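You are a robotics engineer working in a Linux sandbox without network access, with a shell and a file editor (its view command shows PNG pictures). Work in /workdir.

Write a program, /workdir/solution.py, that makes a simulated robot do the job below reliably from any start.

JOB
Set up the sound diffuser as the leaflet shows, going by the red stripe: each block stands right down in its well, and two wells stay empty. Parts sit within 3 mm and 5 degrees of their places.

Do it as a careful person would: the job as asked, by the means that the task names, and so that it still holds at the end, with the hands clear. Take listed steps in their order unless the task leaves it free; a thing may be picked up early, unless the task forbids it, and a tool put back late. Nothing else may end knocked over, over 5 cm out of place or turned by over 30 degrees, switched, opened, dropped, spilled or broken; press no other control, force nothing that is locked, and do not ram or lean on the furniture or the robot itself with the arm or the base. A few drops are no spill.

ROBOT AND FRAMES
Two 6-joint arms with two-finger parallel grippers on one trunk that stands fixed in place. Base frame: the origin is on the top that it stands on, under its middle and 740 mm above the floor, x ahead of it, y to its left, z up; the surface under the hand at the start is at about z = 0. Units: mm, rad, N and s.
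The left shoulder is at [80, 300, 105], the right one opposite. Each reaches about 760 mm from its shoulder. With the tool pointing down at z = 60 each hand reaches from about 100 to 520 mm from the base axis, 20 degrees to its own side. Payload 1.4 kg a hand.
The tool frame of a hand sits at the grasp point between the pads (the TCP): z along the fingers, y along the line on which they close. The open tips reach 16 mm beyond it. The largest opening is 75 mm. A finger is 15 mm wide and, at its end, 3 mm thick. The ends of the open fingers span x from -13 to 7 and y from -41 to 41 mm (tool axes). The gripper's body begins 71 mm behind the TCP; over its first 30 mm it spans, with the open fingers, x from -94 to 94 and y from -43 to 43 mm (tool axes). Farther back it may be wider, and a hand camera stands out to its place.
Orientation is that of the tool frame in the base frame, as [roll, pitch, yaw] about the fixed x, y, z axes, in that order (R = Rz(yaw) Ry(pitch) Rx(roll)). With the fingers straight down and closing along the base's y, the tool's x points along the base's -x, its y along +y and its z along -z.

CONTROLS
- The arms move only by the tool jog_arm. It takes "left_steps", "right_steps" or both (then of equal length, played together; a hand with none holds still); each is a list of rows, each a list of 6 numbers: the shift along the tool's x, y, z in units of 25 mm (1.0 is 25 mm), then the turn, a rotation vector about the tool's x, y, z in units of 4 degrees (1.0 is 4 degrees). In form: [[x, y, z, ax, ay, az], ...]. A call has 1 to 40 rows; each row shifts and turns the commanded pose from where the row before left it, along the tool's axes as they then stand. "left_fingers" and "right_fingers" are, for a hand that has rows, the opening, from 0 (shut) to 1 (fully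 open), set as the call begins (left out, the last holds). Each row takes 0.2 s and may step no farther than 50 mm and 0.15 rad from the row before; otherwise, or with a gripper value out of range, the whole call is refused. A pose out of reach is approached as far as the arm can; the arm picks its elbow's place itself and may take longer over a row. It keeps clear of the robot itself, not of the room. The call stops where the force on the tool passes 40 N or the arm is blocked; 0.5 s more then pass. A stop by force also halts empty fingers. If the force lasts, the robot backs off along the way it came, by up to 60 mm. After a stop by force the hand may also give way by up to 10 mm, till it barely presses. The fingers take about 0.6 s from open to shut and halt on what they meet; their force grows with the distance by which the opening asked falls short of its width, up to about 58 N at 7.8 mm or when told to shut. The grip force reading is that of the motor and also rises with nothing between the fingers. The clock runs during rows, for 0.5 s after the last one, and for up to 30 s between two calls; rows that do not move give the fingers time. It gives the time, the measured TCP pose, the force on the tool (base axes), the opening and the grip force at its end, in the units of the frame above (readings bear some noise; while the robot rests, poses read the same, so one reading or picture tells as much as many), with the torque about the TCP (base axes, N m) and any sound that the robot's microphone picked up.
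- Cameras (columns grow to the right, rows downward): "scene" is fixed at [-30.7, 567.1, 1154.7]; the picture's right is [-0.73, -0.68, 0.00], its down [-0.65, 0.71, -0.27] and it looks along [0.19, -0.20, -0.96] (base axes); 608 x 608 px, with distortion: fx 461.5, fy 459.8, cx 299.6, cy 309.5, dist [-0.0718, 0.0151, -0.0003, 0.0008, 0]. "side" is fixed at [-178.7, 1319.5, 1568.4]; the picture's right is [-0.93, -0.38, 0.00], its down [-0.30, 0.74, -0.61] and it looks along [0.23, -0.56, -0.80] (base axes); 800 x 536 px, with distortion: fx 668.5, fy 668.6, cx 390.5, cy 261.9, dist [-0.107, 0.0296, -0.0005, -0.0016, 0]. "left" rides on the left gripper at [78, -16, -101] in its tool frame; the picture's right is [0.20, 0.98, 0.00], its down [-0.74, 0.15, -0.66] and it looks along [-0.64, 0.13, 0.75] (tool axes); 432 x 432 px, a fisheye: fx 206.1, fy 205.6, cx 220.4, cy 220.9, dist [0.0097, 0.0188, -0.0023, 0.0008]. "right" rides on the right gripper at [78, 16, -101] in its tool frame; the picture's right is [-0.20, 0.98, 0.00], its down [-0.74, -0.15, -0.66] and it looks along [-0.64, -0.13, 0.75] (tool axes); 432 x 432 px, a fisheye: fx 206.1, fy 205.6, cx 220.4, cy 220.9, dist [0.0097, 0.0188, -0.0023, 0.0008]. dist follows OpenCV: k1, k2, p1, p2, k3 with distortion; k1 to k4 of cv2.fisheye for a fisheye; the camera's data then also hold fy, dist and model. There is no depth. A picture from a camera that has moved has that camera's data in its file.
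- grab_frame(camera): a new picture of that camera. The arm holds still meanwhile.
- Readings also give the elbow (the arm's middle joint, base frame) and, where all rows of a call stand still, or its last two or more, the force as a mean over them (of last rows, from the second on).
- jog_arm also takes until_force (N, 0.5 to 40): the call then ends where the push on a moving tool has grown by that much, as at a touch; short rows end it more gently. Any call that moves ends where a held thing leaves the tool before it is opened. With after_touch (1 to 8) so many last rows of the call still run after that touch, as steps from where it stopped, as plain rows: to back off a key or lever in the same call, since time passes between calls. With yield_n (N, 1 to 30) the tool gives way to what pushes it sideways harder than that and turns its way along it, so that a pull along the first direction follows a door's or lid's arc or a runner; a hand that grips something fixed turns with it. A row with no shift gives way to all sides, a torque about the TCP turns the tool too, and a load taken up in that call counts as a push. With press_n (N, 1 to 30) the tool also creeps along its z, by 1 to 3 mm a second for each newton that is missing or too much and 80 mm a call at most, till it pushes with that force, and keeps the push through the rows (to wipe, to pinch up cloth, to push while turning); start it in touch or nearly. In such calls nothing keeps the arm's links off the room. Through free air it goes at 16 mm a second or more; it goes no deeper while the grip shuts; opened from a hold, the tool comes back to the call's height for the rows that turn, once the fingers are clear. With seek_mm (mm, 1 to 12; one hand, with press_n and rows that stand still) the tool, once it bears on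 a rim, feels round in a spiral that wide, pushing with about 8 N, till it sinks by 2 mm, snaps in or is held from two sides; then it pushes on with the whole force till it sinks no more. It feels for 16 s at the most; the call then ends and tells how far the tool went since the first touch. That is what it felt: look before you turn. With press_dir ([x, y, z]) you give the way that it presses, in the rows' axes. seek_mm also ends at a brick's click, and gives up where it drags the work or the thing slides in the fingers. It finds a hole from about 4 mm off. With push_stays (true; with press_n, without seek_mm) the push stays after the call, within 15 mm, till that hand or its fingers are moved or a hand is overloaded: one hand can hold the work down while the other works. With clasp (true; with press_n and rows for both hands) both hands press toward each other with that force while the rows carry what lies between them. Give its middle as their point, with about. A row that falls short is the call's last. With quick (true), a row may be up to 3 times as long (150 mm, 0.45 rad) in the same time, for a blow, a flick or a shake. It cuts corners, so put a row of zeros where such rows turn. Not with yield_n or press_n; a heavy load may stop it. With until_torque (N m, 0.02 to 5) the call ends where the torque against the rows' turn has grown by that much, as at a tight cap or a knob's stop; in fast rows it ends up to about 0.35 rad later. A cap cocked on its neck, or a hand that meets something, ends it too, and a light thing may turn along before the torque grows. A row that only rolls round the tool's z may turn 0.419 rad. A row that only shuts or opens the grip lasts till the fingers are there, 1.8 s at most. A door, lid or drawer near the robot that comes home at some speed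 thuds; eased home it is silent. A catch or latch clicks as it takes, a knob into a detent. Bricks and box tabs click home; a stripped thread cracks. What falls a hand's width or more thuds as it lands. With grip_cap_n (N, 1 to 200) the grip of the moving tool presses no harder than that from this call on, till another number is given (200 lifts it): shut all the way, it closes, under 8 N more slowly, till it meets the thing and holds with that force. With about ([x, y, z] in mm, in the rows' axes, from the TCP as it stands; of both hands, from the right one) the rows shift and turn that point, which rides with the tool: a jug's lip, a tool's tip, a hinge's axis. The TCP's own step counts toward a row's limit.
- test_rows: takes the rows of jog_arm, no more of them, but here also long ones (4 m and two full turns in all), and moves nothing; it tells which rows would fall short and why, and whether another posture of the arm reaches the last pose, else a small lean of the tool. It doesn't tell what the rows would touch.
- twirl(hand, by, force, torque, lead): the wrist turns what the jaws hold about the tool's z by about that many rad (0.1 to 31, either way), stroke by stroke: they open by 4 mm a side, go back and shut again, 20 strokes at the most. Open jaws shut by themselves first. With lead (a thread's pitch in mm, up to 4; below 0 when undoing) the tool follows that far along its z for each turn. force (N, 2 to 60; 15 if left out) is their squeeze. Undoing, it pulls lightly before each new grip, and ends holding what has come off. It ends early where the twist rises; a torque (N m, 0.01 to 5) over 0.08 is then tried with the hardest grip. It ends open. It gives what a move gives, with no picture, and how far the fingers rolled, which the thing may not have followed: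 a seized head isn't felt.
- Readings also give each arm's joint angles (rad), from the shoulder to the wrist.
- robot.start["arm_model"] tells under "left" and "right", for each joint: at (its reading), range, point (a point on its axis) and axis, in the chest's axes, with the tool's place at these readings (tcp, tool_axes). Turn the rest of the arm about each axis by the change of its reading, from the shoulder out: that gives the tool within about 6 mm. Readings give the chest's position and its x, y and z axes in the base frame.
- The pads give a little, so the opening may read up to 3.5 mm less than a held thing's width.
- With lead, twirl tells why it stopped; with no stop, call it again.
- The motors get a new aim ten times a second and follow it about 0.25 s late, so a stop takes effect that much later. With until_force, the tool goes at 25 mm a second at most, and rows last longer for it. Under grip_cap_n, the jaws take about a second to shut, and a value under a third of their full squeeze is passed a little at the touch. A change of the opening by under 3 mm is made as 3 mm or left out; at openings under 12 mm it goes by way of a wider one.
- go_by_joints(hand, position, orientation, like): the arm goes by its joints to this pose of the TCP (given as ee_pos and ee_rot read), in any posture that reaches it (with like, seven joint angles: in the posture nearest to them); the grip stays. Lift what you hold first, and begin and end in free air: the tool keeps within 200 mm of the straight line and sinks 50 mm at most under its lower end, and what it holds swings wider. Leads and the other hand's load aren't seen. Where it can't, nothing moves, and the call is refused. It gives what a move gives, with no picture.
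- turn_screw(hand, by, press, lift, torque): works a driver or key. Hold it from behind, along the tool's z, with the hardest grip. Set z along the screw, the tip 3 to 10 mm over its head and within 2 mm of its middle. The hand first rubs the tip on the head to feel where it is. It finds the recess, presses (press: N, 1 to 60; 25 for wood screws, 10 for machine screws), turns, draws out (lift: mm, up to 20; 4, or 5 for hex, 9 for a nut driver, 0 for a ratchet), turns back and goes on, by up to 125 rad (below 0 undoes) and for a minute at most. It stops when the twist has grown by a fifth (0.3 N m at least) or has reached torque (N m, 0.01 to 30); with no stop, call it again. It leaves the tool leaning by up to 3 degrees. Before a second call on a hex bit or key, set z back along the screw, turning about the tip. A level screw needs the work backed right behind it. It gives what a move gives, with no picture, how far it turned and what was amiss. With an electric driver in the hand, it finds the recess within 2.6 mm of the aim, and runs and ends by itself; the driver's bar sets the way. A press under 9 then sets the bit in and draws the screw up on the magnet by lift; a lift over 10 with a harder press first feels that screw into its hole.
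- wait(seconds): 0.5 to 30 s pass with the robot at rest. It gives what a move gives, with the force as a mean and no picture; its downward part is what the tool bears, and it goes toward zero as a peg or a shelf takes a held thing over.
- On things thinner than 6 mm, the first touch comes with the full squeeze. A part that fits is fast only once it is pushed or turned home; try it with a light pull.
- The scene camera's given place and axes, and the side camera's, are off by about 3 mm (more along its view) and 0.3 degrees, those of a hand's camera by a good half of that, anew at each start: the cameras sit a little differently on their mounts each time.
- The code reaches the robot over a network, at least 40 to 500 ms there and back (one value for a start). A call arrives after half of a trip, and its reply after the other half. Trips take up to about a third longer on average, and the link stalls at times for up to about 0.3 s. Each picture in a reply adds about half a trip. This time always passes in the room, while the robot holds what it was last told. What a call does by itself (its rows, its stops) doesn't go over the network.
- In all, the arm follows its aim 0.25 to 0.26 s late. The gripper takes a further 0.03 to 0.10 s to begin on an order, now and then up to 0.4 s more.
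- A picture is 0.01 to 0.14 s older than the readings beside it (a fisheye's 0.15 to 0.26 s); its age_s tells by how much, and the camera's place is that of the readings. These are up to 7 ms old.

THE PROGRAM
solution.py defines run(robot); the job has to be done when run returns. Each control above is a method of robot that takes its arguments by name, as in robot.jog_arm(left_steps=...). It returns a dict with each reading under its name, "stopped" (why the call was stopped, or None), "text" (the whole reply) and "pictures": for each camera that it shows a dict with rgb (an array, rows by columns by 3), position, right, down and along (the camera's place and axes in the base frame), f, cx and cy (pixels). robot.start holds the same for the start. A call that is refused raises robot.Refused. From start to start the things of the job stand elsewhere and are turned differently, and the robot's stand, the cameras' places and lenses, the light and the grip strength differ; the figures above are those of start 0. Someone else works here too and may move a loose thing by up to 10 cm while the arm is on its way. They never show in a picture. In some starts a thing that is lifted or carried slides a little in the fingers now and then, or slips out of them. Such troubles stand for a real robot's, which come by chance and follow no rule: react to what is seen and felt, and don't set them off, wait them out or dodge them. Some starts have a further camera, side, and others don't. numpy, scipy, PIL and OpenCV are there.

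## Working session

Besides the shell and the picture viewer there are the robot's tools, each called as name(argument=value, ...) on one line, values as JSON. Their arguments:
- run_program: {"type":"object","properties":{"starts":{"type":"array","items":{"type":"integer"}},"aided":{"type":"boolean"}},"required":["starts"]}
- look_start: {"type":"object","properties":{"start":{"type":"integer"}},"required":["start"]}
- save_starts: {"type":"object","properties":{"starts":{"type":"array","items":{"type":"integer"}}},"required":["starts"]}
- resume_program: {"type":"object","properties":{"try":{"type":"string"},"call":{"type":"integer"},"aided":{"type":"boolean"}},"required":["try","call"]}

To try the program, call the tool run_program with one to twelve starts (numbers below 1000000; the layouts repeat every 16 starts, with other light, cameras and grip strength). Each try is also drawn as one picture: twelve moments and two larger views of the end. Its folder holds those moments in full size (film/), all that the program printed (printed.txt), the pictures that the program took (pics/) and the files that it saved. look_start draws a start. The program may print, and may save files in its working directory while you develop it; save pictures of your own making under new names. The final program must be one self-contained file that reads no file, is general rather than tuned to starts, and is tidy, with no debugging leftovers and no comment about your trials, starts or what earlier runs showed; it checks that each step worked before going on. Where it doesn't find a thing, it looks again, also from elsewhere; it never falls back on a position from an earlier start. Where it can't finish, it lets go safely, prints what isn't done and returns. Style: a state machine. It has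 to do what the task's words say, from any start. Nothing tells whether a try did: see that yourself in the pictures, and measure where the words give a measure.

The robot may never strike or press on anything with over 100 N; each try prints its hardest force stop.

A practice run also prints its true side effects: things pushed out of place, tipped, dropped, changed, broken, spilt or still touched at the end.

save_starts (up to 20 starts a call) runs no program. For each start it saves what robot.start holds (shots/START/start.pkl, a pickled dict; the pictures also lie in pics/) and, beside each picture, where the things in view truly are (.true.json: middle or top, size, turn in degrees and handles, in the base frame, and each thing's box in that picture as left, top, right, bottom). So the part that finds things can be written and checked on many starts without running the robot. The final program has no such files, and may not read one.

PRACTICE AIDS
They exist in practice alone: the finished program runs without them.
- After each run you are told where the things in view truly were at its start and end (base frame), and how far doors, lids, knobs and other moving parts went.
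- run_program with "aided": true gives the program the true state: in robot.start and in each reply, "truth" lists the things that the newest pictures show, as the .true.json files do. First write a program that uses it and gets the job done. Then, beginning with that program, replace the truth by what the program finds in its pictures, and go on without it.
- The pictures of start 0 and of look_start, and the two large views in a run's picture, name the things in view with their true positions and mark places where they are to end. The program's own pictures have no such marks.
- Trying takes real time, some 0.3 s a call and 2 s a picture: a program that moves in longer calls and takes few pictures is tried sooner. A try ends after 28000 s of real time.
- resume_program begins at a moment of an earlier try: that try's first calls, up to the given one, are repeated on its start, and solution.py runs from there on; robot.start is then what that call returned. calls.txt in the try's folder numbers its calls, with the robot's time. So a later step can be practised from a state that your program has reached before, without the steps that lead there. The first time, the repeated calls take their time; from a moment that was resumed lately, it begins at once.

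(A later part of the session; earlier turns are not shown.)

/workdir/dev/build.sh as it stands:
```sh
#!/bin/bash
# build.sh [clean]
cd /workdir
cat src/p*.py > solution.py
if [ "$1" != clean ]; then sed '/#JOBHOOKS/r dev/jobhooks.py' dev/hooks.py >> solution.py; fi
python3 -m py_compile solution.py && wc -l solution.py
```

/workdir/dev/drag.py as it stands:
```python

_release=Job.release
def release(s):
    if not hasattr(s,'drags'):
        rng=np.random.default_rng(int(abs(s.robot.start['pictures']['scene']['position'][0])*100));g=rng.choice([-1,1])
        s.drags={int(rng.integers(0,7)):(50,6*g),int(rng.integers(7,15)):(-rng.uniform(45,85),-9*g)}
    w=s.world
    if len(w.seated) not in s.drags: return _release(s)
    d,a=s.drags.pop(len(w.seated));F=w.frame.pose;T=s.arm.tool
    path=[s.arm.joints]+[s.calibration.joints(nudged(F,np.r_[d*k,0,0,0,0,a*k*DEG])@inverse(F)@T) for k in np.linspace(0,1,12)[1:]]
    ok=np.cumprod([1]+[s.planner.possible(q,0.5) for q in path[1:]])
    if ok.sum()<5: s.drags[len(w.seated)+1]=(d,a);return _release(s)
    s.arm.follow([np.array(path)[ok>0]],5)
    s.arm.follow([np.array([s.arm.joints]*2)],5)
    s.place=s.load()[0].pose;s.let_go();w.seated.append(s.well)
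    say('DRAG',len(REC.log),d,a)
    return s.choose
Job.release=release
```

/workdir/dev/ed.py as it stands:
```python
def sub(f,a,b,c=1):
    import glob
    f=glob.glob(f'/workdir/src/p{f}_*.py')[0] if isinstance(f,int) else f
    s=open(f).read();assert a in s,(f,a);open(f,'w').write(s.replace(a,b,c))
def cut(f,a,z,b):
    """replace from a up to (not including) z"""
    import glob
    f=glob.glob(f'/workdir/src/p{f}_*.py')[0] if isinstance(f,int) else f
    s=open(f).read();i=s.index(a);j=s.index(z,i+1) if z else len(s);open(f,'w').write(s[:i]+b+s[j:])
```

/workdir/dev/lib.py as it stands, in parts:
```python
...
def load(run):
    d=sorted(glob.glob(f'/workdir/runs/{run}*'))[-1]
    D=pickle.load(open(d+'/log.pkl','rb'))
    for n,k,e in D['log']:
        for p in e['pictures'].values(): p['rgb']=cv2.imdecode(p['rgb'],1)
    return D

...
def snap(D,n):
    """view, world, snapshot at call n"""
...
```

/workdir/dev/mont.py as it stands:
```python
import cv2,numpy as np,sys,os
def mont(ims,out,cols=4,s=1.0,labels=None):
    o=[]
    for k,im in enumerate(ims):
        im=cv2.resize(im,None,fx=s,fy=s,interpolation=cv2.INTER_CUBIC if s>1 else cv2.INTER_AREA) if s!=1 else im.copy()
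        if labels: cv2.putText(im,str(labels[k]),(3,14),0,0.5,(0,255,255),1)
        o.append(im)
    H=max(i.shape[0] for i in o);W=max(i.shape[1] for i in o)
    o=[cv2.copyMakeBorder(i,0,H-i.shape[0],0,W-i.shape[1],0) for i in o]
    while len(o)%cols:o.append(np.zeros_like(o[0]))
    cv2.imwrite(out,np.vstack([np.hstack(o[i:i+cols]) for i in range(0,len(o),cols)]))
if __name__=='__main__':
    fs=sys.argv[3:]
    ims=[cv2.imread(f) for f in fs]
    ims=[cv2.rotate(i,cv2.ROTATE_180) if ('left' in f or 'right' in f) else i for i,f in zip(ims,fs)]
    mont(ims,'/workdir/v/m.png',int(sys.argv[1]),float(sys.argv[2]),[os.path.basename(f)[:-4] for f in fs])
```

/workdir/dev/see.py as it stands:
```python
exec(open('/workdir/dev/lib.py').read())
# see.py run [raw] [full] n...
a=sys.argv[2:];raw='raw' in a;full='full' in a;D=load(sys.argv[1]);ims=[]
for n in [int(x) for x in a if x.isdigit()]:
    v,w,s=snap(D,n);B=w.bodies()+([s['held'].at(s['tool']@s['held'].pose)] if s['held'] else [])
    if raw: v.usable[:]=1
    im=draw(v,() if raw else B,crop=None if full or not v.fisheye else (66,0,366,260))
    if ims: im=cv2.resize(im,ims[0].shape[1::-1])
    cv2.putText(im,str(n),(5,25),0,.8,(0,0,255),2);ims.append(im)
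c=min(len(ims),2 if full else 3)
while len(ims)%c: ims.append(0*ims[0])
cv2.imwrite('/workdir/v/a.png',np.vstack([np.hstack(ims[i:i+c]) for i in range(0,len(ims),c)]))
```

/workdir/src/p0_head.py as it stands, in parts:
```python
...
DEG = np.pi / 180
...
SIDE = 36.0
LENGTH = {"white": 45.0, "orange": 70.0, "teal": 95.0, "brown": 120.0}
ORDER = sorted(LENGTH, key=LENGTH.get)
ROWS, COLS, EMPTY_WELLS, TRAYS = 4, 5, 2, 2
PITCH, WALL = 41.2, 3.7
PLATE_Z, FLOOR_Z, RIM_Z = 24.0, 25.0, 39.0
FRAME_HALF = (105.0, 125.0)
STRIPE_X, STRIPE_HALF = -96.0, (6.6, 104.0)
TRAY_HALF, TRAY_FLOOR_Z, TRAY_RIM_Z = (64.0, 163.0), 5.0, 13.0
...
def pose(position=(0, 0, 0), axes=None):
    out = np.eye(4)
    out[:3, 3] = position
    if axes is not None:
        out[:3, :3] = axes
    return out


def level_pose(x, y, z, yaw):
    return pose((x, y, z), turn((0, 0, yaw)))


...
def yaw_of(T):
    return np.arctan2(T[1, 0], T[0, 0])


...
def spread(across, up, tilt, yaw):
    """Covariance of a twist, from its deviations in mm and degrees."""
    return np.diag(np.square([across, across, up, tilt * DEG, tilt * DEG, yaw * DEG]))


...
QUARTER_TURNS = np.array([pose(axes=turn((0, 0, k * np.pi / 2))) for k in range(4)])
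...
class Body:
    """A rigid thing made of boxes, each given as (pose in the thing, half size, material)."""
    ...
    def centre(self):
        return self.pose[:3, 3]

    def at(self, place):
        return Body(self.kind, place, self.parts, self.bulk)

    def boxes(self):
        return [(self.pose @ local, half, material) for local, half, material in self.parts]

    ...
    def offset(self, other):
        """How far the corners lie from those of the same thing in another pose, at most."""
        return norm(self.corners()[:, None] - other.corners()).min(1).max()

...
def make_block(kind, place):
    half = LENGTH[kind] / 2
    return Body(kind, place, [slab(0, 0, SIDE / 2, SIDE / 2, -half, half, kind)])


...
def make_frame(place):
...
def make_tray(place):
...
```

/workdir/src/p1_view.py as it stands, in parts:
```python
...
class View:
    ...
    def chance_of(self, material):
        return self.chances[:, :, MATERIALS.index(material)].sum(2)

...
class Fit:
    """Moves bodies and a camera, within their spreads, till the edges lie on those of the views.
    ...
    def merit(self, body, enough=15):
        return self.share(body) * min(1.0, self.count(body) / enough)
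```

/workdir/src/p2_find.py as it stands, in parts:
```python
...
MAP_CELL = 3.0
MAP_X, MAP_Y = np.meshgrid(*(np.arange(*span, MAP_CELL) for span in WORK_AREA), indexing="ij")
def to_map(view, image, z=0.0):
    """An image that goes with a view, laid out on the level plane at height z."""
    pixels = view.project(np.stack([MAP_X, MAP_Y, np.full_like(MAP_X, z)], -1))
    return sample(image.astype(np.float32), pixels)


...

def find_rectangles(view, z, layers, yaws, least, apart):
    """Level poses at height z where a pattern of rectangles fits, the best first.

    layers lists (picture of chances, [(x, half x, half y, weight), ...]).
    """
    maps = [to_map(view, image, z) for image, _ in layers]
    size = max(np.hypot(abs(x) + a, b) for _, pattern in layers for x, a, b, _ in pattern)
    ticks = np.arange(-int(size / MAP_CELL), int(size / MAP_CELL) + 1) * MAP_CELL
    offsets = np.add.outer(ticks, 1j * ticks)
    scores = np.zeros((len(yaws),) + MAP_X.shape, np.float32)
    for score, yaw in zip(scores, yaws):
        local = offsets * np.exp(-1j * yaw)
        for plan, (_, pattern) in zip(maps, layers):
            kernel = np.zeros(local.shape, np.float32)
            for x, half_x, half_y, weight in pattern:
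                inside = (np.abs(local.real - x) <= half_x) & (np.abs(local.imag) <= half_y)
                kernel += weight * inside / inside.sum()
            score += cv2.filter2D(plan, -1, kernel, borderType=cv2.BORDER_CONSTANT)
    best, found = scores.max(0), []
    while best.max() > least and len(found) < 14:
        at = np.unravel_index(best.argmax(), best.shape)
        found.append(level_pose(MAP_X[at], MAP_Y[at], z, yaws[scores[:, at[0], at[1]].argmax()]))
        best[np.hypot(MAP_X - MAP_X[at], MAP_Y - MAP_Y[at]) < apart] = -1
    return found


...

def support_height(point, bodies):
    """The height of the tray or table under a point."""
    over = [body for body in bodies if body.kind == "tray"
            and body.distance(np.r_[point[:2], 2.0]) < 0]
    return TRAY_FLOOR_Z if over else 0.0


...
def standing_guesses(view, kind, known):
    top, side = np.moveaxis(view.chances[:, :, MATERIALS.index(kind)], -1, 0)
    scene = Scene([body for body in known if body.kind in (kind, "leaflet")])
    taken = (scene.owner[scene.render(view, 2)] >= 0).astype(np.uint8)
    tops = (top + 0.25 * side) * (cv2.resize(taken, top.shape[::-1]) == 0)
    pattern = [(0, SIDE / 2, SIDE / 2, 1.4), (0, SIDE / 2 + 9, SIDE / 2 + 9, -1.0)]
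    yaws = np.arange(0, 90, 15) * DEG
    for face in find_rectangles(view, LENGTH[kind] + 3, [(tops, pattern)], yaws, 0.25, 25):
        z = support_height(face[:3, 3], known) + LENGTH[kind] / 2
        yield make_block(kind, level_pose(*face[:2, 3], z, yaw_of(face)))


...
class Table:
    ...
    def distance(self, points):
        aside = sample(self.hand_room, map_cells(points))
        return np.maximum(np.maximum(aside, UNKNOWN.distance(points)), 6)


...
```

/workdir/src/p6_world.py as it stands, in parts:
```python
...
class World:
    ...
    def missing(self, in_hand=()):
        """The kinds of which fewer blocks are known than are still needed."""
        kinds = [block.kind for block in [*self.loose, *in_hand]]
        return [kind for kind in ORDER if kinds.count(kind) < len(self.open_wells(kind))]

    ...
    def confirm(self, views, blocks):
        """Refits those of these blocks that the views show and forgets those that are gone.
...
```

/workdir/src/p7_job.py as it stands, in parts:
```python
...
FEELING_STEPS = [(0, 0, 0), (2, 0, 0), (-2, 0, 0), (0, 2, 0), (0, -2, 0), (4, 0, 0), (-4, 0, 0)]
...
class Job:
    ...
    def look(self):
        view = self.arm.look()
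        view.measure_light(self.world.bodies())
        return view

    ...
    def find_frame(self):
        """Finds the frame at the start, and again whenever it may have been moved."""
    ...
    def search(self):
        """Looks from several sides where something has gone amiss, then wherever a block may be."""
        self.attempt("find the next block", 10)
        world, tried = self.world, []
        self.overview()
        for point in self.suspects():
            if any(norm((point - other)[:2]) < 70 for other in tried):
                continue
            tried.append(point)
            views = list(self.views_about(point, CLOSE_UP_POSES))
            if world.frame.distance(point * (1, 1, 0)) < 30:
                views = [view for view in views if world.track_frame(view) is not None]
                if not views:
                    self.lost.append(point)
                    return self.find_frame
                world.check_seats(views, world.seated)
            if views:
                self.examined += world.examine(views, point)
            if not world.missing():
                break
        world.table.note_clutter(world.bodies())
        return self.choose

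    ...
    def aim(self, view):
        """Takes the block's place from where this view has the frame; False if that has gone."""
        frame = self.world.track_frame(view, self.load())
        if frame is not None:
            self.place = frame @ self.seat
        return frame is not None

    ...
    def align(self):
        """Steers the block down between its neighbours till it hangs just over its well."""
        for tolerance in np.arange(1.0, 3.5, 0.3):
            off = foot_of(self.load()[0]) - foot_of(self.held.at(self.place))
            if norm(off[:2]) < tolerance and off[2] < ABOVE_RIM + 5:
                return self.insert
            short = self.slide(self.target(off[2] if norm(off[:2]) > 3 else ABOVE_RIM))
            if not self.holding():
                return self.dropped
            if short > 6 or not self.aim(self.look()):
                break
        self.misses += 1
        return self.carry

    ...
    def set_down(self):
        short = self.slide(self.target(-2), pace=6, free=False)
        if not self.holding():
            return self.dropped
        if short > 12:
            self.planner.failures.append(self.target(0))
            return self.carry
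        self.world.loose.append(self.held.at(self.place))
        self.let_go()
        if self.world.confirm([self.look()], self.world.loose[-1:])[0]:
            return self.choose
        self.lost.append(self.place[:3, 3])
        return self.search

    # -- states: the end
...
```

```bash
cd /workdir && cat > dev/t39.py <<'E'
exec(open('/workdir/dev/lib.py').read())
# find_frame on all views of some runs, against the tracked frame
def test(r,every):
    D=load(r);res=[]
    for s in D['snaps']:
        if not s['frame'] or not s['plan']: continue
        if not (s['whole'] or any(b in s['by'] for b in every)): continue
        v,w,x=snap(D,s['n']);L=[x['held'].at(x['tool']@x['held'].pose)] if x['held'] else []
        old=w.frame;t=time.time();ok=w.find_frame(v,L)
        print(r,s['n'],s['by'][-3:],'scene' if s['whole'] else 'hand',len(w.seated),x['held'] and x['held'].kind,ok,round(w.frame.offset(old),1),round(time.time()-t,1),flush=True)
for r in sys.argv[2:]: test(r,sys.argv[1].split(','))
E
(python3 dev/t39.py inspect 021_start24 021_start25 021_start27 > /tmp/a.txt &  python3 dev/t39.py inspect 020_start19 020_start20 020_start21 020_start22 > /tmp/b.txt; wait); cat /tmp/a.txt /tmp/b.txt
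```

```text
021_start24 70 ['run', 'run', 'search'] scene 1 None True 0.6 2.4
021_start24 357 ['run', 'find_frame', 'views_round'] scene 16 brown False 0.0 1.9
021_start24 402 ['run', 'find_frame', 'views_round'] scene 16 brown False 0.0 2.0
021_start25 85 ['run', 'run', 'search'] scene 2 None True 0.5 2.6
021_start25 263 ['run', 'run', 'search'] scene 11 None False 0.0 2.2
021_start25 289 ['run', 'find_frame', 'views_round'] scene 11 teal True 53.5 2.8
021_start25 402 ['run', 'find_frame', 'views_round'] scene 16 brown False 0.0 2.4
021_start25 446 ['run', 'find_frame', 'views_round'] scene 16 brown False 0.0 2.6
021_start27 46 ['run', 'run', 'search'] scene 0 None True 0.2 2.4
021_start27 206 ['run', 'run', 'search'] scene 7 None True 21.1 2.6
021_start27 451 ['run', 'inspect', 'views_about'] hand 18 None True 1.7 2.9
021_start27 453 ['run', 'inspect', 'views_about'] hand 18 None True 1.4 3.0
021_start27 455 ['run', 'inspect', 'views_about'] hand 18 None True 0.7 2.8
020_start19 112 ['run', 'run', 'search'] scene 3 None True 1.0 2.7
020_start19 192 ['run', 'run', 'search'] scene 6 None True 1.7 2.9
020_start19 232 ['run', 'run', 'search'] scene 7 None True 2.1 2.9
020_start19 310 ['run', 'run', 'search'] scene 10 None True 2.2 2.9
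020_start19 399 ['run', 'run', 'search'] scene 11 None True 1.1 2.8
020_start19 437 ['run', 'run', 'search'] scene 12 None True 2.6 2.9
020_start20 60 ['run', 'run', 'search'] scene 0 None True 0.0 2.8
020_start20 166 ['run', 'run', 'search'] scene 5 None True 1.3 2.9
020_start20 257 ['run', 'run', 'search'] scene 9 None True 0.7 3.1
020_start20 358 ['run', 'run', 'search'] scene 13 None True 1.0 2.9
020_start20 457 ['run', 'inspect', 'views_about'] hand 18 None True 1.7 2.9
020_start20 459 ['run', 'inspect', 'views_about'] hand 18 None True 1.0 2.9
020_start20 461 ['run', 'inspect', 'views_about'] hand 18 None True 1.4 2.8
020_start21 48 ['run', 'run', 'search'] scene 0 None True 0.3 2.2
020_start21 117 ['run', 'run', 'search'] scene 2 None True 0.8 2.2
020_start21 143 ['run', 'run', 'search'] scene 2 None True 1.1 2.2
020_start21 260 ['run', 'run', 'search'] scene 8 None True 1.4 2.4
020_start21 285 ['run', 'run', 'search'] scene 8 None True 1.4 2.5
020_start21 336 ['run', 'run', 'search'] scene 9 None True 1.0 2.5
020_start21 502 ['run', 'run', 'search'] scene 17 None True 1.1 2.7
020_start21 532 ['run', 'inspect', 'views_about'] hand 18 None True 1.7 2.9
020_start21 534 ['run', 'inspect', 'views_about'] hand 18 None True 0.9 2.9
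020_start21 536 ['run', 'inspect', 'views_about'] hand 18 None True 2.1 2.7
020_start22 91 ['run', 'run', 'search'] scene 2 None True 1.4 2.4
020_start22 166 ['run', 'run', 'search'] scene 5 None True 1.2 2.5
020_start22 297 ['run', 'run', 'search'] scene 11 None True 0.8 2.6
020_start22 353 ['run', 'run', 'search'] scene 13 None True 1.0 2.6
020_start22 494 ['run', 'inspect', 'views_about'] hand 18 None True 1.4 2.7
020_start22 496 ['run', 'inspect', 'views_about'] hand 18 None True 0.9 3.0
020_start22 498 ['run', 'inspect', 'views_about'] hand 18 None True 1.5 2.5
```

```bash
cd /workdir && python3 - <<'E'
exec(open('/workdir/dev/lib.py').read())
D=load('021_start24')
print([(s['n'],s['by'][-1]) for s in D['snaps'] if 345<s['n']<395])
E
python3 dev/see.py 021_start24 full 348 350 357 367 2>&1 | tail -3
```

```text
[(349, 'views_round'), (351, 'views_of'), (353, 'overview'), (356, 'overview'), (357, 'views_round'), (359, 'views_of'), (361, 'views_of'), (363, 'views_of'), (365, 'views_of'), (367, 'views_of'), (369, 'views_of'), (371, 'views_of'), (373, 'views_of'), (376, 'views_of'), (378, 'views_of'), (381, 'views_of'), (383, 'views_of'), (386, 'views_of'), (388, 'views_of'), (390, 'views_of'), (392, 'views_of'), (393, 'views_round')]
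          ~~~~^^^^^
  File "<string>", line 49, in snap
StopIteration
```

```bash
cd /workdir && python3 dev/see.py 021_start24 full 351 357 359 361 2>&1 | tail -3; python3 -c "
import cv2;i=cv2.imread('/workdir/v/a.png');cv2.imwrite('/workdir/v/a.png',cv2.resize(i,None,fx=.7,fy=.7,interpolation=cv2.INTER_AREA))"
```

```text
(no output)
```

View /workdir/v/a.png

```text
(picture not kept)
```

```bash
cd /workdir && grep -n "find_rectangles" src/*.py dev/hooks.py dev/jobhooks.py && python3 - <<'E'
exec(open('/workdir/dev/ed.py').read())
cut(2,"def find_rectangles","def support_height",'''def find_rectangles(view, layers, yaws, least, apart):
    """Places (x, y, yaw) where a pattern of level rectangles fits, the best first.

    layers lists (picture of chances, height, [(x, y, half x, half y, weight), ...]).
    """
    maps = [(to_map(view, image, z), pattern) for image, z, pattern in layers if pattern]
    size = max(np.hypot(abs(x) + a, abs(y) + b) for _, pattern in maps for x, y, a, b, _ in pattern)
    ticks = np.arange(-int(size / MAP_CELL), int(size / MAP_CELL) + 1) * MAP_CELL
    offsets = np.add.outer(ticks, 1j * ticks)
    scores = np.zeros((len(yaws),) + MAP_X.shape, np.float32)
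    for score, yaw in zip(scores, yaws):
        local = offsets * np.exp(-1j * yaw)
        for plan, pattern in maps:
            kernel = np.zeros(local.shape, np.float32)
            for x, y, half_x, half_y, weight in pattern:
                inside = (np.abs(local.real - x) <= half_x) & (np.abs(local.imag - y) <= half_y)
                kernel += weight * inside / inside.sum()
            score += cv2.filter2D(plan, -1, kernel, borderType=cv2.BORDER_CONSTANT)
    best, found = scores.max(0), []
    while best.max() > least and len(found) < 14:
        at = np.unravel_index(best.argmax(), best.shape)
        found.append((MAP_X[at], MAP_Y[at], yaws[scores[:, at[0], at[1]].argmax()]))
        best[np.hypot(MAP_X - MAP_X[at], MAP_Y - MAP_Y[at]) < apart] = -1
    return found


def find_frame(view, seated, others):
    """The frame, by its stripe, its grid and its blocks. seated lists these in its own axes."""
    def matched(place, reach):
        filled = Body("frame", place, make_frame(place).parts + [b.boxes()[0] for b in seated])
        fit = Fit([view], [(filled, spread(6, 0.01, 0.01, 2))], others, reaches=(reach, 3, 3),
                  search=500)
        return fit.merit(filled, 150), filled.pose

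    plate = view.chance_of("slate") - view.chance_of("table")
    layers = [(view.chance_of("red"), PLATE_Z, [(STRIPE_X, 0, *STRIPE_HALF, 1.0)]),
              (plate, PLATE_Z, [(0, 0, *FRAME_HALF, 0.8)])]
    layers += [(view.chance_of(kind), FLOOR_Z + LENGTH[kind],
                [(*b.centre[:2], SIDE / 2, SIDE / 2, 0.1) for b in seated if b.kind == kind])
               for kind in ORDER]
    guesses = find_rectangles(view, layers, np.arange(0, 360, 3) * DEG, 0.25, 25)[:7]
    share, place = max((matched(level_pose(x, y, 0, yaw), 20 if view.fisheye else 8)
                        for x, y, yaw in guesses), key=lambda match: match[0], default=(0, None))
    while share > 0.5:
        rival = max((matched(place @ quarter @ pose((PITCH, 0, 0)) @ quarter.T, 3)
                     for quarter in QUARTER_TURNS), key=lambda match: match[0])
        if rival[0] < share + 0.02:
            return make_frame(place) if rival[0] < share - 0.07 else None
        share, place = rival
    return None


def find_trays(view, frame):
    """The wooden trays, as patches of their size with bare table round them."""
    inner, outer = (0, 0, *TRAY_HALF), (0, 0, *np.add(TRAY_HALF, 15))
    layers = [(view.chance_of("wood") - view.chance_of("slate"), TRAY_RIM_Z, [(*inner, 2.0)]),
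              (view.chance_of("table"), TRAY_RIM_Z, [(*inner, -4.5), (*outer, 4.0)])]
    places = find_rectangles(view, layers, np.arange(0, 180, 2) * DEG, 0.8, 200)
    return [make_tray(level_pose(x, y, 0, yaw)) for x, y, yaw in places
            if frame.distance((x, y, TRAY_RIM_Z)) > TRAY_HALF[0] / 2][:TRAYS]


''')
sub(2,'''    pattern = [(0, SIDE / 2, SIDE / 2, 1.4), (0, SIDE / 2 + 9, SIDE / 2 + 9, -1.0)]
    yaws = np.arange(0, 90, 15) * DEG
    for face in find_rectangles(view, LENGTH[kind] + 3, [(tops, pattern)], yaws, 0.25, 25):
        z = support_height(face[:3, 3], known) + LENGTH[kind] / 2
        yield make_block(kind, level_pose(*face[:2, 3], z, yaw_of(face)))
''','''    pattern = [(0, 0, SIDE / 2, SIDE / 2, 1.4), (0, 0, SIDE / 2 + 9, SIDE / 2 + 9, -1.0)]
    yaws = np.arange(0, 90, 15) * DEG
    for x, y, yaw in find_rectangles(view, [(tops, LENGTH[kind] + 3, pattern)], yaws, 0.25, 25):
        z = support_height((x, y), known) + LENGTH[kind] / 2
        yield make_block(kind, level_pose(x, y, z, yaw))
''')
E
sed -i 's/if not (s\[.whole.\] or any(b in s\[.by.\] for b in every)): continue/if not (s["whole"] or any(b in s["by"] for b in every) and "overview" not in s["by"]) or s["n"]>int(os.environ.get("N",9999)): continue/' dev/t39.py
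(N=370 timeout 500 python3 dev/t39.py find_frame 021_start24 021_start27 > /tmp/a.txt &  N=415 timeout 500 python3 dev/t39.py find_frame 021_start25 021_start28 > /tmp/b.txt; wait); cat /tmp/a.txt /tmp/b.txt
```

```text
src/p2_find.py:18:def find_rectangles(view, z, layers, yaws, least, apart):
src/p2_find.py:54:    guesses = find_rectangles(view, PLATE_Z, layers, np.arange(0, 360, 3) * DEG, 0.25, 25)[:7]
src/p2_find.py:71:    places = find_rectangles(view, TRAY_RIM_Z, layers, np.arange(0, 180, 2) * DEG, 0.8, 200)
src/p2_find.py:135:    for face in find_rectangles(view, LENGTH[kind] + 3, [(tops, pattern)], yaws, 0.25, 25):
021_start24 70 ['run', 'run', 'search'] scene 1 None True 0.6 2.7
021_start24 105 ['run', 'find_frame', 'views_round'] hand 2 white True 22.9 3.1
021_start24 209 ['run', 'find_frame', 'views_round'] hand 8 orange True 31.3 3.5
021_start24 349 ['run', 'find_frame', 'views_round'] hand 16 brown False 0.0 3.7
021_start24 351 ['find_frame', 'views_round', 'views_of'] hand 16 brown True 0.7 4.3
021_start24 357 ['run', 'find_frame', 'views_round'] scene 16 brown True 1.2 4.5
021_start24 359 ['find_frame', 'views_round', 'views_of'] hand 16 brown True 1.1 4.3
021_start24 361 ['find_frame', 'views_round', 'views_of'] hand 16 brown False 0.0 3.9
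021_start24 363 ['find_frame', 'views_round', 'views_of'] hand 16 brown True 1.2 4.5
021_start24 365 ['find_frame', 'views_round', 'views_of'] hand 16 brown False 0.0 4.0
021_start24 367 ['find_frame', 'views_round', 'views_of'] hand 16 brown False 0.0 4.2
021_start24 369 ['find_frame', 'views_round', 'views_of'] hand 16 brown False 0.0 4.1
021_start27 46 ['run', 'run', 'search'] scene 0 None True 0.2 2.3
021_start27 206 ['run', 'run', 'search'] scene 7 None True 21.3 3.7
021_start27 224 ['run', 'find_frame', 'views_round'] hand 7 orange True 20.7 3.8
021_start25 68 ['run', 'find_frame', 'views_round'] hand 1 white True 24.1 2.9
021_start25 85 ['run', 'run', 'search'] scene 2 None True 0.5 2.9
021_start25 263 ['run', 'run', 'search'] scene 11 None True 53.5 3.9
021_start25 281 ['run', 'find_frame', 'views_round'] hand 11 teal True 54.0 3.5
021_start25 283 ['find_frame', 'views_round', 'views_of'] hand 11 teal True 53.0 3.8
021_start25 289 ['run', 'find_frame', 'views_round'] scene 11 teal True 53.5 4.0
021_start25 393 ['run', 'find_frame', 'views_round'] hand 16 brown False 0.0 3.8
021_start25 396 ['find_frame', 'views_round', 'views_of'] hand 16 brown True 2.0 4.4
021_start25 402 ['run', 'find_frame', 'views_round'] scene 16 brown True 1.1 4.9
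021_start25 404 ['find_frame', 'views_round', 'views_of'] hand 16 brown False 0.0 4.1
021_start25 406 ['find_frame', 'views_round', 'views_of'] hand 16 brown False 0.0 4.2
021_start25 408 ['find_frame', 'views_round', 'views_of'] hand 16 brown False 0.0 3.9
021_start25 410 ['find_frame', 'views_round', 'views_of'] hand 16 brown False 0.0 4.1
021_start25 412 ['find_frame', 'views_round', 'views_of'] hand 16 brown False 0.0 4.0
021_start25 414 ['find_frame', 'views_round', 'views_of'] hand 16 brown False 0.0 4.1
021_start28 323 ['run', 'find_frame', 'views_round'] hand 15 brown True 26.3 4.6
```

```bash
cd /workdir && python3 - <<'E'
exec(open('/workdir/dev/ed.py').read())
sub(7,"if short > 6 or not self.aim(self.look()):","if short > 6 or not (self.aim(self.look()) or self.misses):")
sub(7,"""        if self.world.confirm([self.look()], self.world.loose[-1:])[0]:
            return self.choose
        self.lost.append(self.place[:3, 3])
        return self.search
""","""        if not self.world.confirm([self.look()], self.world.loose[-1:])[0]:
            self.lost.append(self.place[:3, 3])
        if self.misses >= len(FEELING_STEPS):
            self.lost.append(self.world.frame.centre)
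        return self.search if self.lost else self.choose
""")
sub(7,"""            if not world.missing():
                break
""","""            if not (self.lost or world.missing()):
                break
""")
E
tail -14 runs/021_start23/log.txt | cut -c1-220; echo; awk '/^APPROACH.*take.*\(1, 1\)/,/^RELEASE/' runs/021_start27/log.txt | cut -c1-200
```

```text
GAUGE 535 -> align 
   move 536 t 1506.5 [213.8 339.7 212.6] err [ 1.6  0.6  1.4  0.  -0.2 -0.3] F [-0.4, 0.8, -0.5] w 35.3 
   move 537 t 1508.4 [213.2 338.7 177. ] err [ 0.7 -0.4  0.  -0.  -0.1 -0.1] F [-0.6, -0.2, -0.1] w 35.3 
   move 538 t 1512.2 [213.1 338.8 149.7] err [ 0.5 -0.2  1.2 -0.1 -0.1  0. ] F [-0.6, 0.7, 0.1] w 35.3 
   aim 539 False [ 0.6 -0.5 18.9] 105/0.37/0.45 [266.7 255.9] -0.6
ALIGN 539 -> carry 
Stuck: could not set the held block down
   move 541 t 1523.1 [ 44.5 558.  127.5] err [ 1.8 -1.1 -0.8 -0.4 -0.4 -0.1] F [-0.6, 0.7, 0.3] w 35.3 
   move 542 t 1527.5 [ 44.6 559.9 104.5] err [ 1.9  0.7  1.3  0.1 -0.2 -0.1] F [-0.6, -0.4, 0.6] w 35.3 
   fingers 46.0 46.2 0.1 [-0.36, -0.65, 0.54]
   move 544 t 1532.6 [ 47.3 559.  132.4] err [ 2.7 -0.7 -2.2 -0.3 -0.5 -0.3] F [0.4, -0.6, -1.2] w 46.2 
GIVE_UP 544 -> finish 
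   move 545 t 1536.9 [103.7 546.3 200.9] err [ 0.1  0.   0.9  0.  -0.2 -0.2] F [-0.8, -1.1, -2.0] w 46.2 
FINISH 545 -> None 

APPROACH 321 -> take t(180,-45,52|3,0|1.8) (1, 1) grasp [-0.   0.  32.5] lean 8 head -177 gap [25.]
   move 322 t 1042.9 [180.5 -45.1 121.6] err [ 0.7 -0.4 -0.  -0.  -0.2 -0.1] F [0.7, -1.8, 0.6] w 46.2 
   move 323 t 1046.8 [180.6 -44.9  85.9] err [ 0.8 -0.3  1.3 -0.3 -0.1  0.1] F [0.5, -0.9, 1.9] w 46.2 
   fingers 0 35.2 54.0 [0.6, -2.29, 1.6]
TAKE 324 -> carry 
   move 326 t 1065.8 [228.  309.4 188.6] err [-0.6  0.9  0.2  0.   0.1  0.1] F [0.0, 0.0, 0.7] w 35.2 
CARRY 326 -> gauge 
   load 327 [ 4.  -0.  33.5] -7.9 -> [ 3.6 -0.5 34.3] -6.6 d 2.0 trust 1.00 49/1.00 49/1.00 49/1.00
   aim 327 True [-2.4  1.  83.7] 239/0.69/0.77 [265.2 267.5] -2.7
GAUGE 327 -> align 
   move 328 t 1070.0 [232.1 308.9 186.7] err [-1.8  0.5 -2.9  0.   0.6  0.3] F [-0.5, -0.2, -2.4] w 35.2 
   aim 329 True [-3.4  0.8 80.3] 214/0.66/0.75 [266. 267.] -2.7
   move 330 t 1073.7 [238.4 308.2 185.9] err [ 1.8 -0.1 -1.  -0.4 -0.7 -0.4] F [-0.8, 0.8, 0.1] w 35.2 
   aim 331 True [ 2.6 -0.9 79.1] 231/0.72/0.79 [265.9 267. ] -2.9
   move 332 t 1076.6 [251.1 308.7 153.9] err [ 2.7  0.5  0.8 -0.3 -1.1 -0.3] F [-0.7, 1.8, 0.4] w 35.2 
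   move 333 t 1080.3 [249.5 308.8 124.9] err [ 2.2  0.2 -0.4 -0.3 -0.6 -0.5] F [-1.0, -0.4, -1.4] w 35.2 
   aim 334 True [ 3.1 -1.  18.3] 178/0.61/0.73 [265.6 267.3] -2.8
   move 335 t 1084.0 [248.2 309.2 125. ] err [ 1.5  0.1 -0.1 -0.2 -0.5 -0.1] F [-1.1, -0.2, -1.7] w 35.2 
   aim 336 True [ 1.7 -0.3 18.2] 185/0.63/0.73 [265.7 267. ] -2.9
ALIGN 336 -> insert 
   move 337 t 1088.9 [248.2 308.9 120. ] err [ 1.4 -0.  14.7  0.1 -2.2 -0.2] F [-1.2, 2.0, 13.3] w 35.2 
INSERT 337 -> carry 
   move 338 t 1093.3 [229.8 309.7 189.4] err [ 0.1 -0.2  0.3 -0.3 -0.4 -0. ] F [0.0, 0.9, -1.0] w 35.2 
CARRY 338 -> gauge 
   load 339 [ 3.6 -0.5 34.3] -6.6 -> [ 3.4 -0.4 34.4] -6.4 d 0.4 trust 0.96 47/0.96 47/0.96 47/0.96
   aim 339 True [ 0.3 -0.2 83.5] 249/0.71/0.77 [265.4 266.6] -2.9
GAUGE 339 -> align 
   move 340 t 1096.7 [248.5 310.2 156.9] err [ 1.4 -0.1  1.5 -0.3 -0.6 -0.2] F [0.4, 0.6, -0.7] w 35.2 
   move 341 t 1100.5 [248.4 309.6 125.7] err [ 1.3 -0.6 -0.  -0.1 -0.5 -0.2] F [-0.5, 0.0, -1.3] w 35.2 
   aim 342 True [ 1.3 -1.  18.8] 190/0.64/0.74 [265.6 266.6] -2.9
   move 343 t 1104.2 [247.8 310.5 124.8] err [ 0.8  0.  -0.  -0.  -0.2 -0.3] F [-0.8, 0.2, -1.0] w 35.2 
   aim 344 True [ 0.6 -0.8 17.6] 198/0.67/0.76 [265.6 267.2] -2.8
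ALIGN 344 -> insert 
   move 345 t 1108.9 [247.4 310.4 119.9] err [ 0.5 -0.5 14.3 -0.  -2.1 -0.2] F [-0.9, 0.7, 12.0] w 35.2 
INSERT 345 -> carry 
   move 346 t 1113.3 [229.4 306.4 189.6] err [-0.   0.1  0.5  0.1 -0.3 -0.1] F [0.0, 1.0, -0.3] w 35.2 
CARRY 346 -> gauge 
   load 347 [ 3.4 -0.4 34.4] -6.4 -> [ 3.3 -0.4 34.5] -6.4 d 0.2 trust 0.98 48/0.98 48/0.98 48/0.98
   aim 347 True [ 0.1  0.6 83.9] 257/0.75/0.80 [265.4 266.7] -2.9
GAUGE 347 -> align 
   move 348 t 1116.6 [247.3 307.2 156.9] err [ 0.3  0.6  1.2 -0.2 -0.4  0.3] F [1.1, 0.4, -0.9] w 35.2 
   move 349 t 1120.4 [247.3 306.7 126.2] err [ 0.4  0.4  0.4 -0.1 -0.2 -0. ] F [1.0, 1.0, -0.3] w 35.2 
   aim 350 True [-0.  -0.5 18.8] 206/0.70/0.77 [265.7 267. ] -2.8
ALIGN 350 -> insert 
   move 351 t 1125.3 [245.9 306.2 120.5] err [-0.9 -0.4 14.8 -0.2 -1.7 -0.4] F [-1.1, 1.9, 13.3] w 35.2 
INSERT 351 -> carry 
   move 352 t 1129.7 [226.8 307.8 189.4] err [-0.9 -0.1  0.2  0.1 -0.1  0. ] F [-0.3, -0.4, -0.5] w 35.2 
CARRY 352 -> gauge 
   load 353 [ 3.3 -0.4 34.5] -6.4 -> [ 3.3 -0.4 34.5] -6.5 d 0.1 trust 0.98 48/0.98 48/0.98 48/0.98
   aim 353 True [-0.7 -0.1 83.5] 243/0.72/0.76 [265.3 266.8] -2.8
GAUGE 353 -> align 
   move 354 t 1133.0 [245.2 308.7 157.5] err [ 0.7  0.5  2.  -0.2 -0.6  0.1] F [0.5, -0.7, 0.8] w 35.2 
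   move 355 t 1136.8 [245.2 307.9 125.9] err [ 0.4 -0.3  0.1 -0.1 -0.1 -0.2] F [0.6, 0.2, 0.1] w 35.2 
   aim 356 True [-0.1 -0.7 18.5] 203/0.69/0.77 [265.7 266.9] -2.9
ALIGN 356 -> insert 
   move 357 t 1141.7 [245.9 308.6 107.1] err [ 0.8  0.1  1.4  0.1 -0.4  0.1] F [-0.7, -0.4, 0.8] w 35.2 
INSERT 357 -> release 
   fingers 46.0 46.2 0.1 [-0.46, 0.01, -0.3]
   move 359 t 1146.5 [243.9 307.9 136.7] err [-1.2 -0.6 -0.4 -0.1 -0.   0.1] F [-1.2, 0.7, -0.6] w 46.2 
   seats 360 1 13
RELEASE 360 -> choose 
```

```bash
cd /workdir && dev/build.sh && cat dev/drag.py >> solution.py && python3 -m py_compile solution.py
```

```text
2215 solution.py
```

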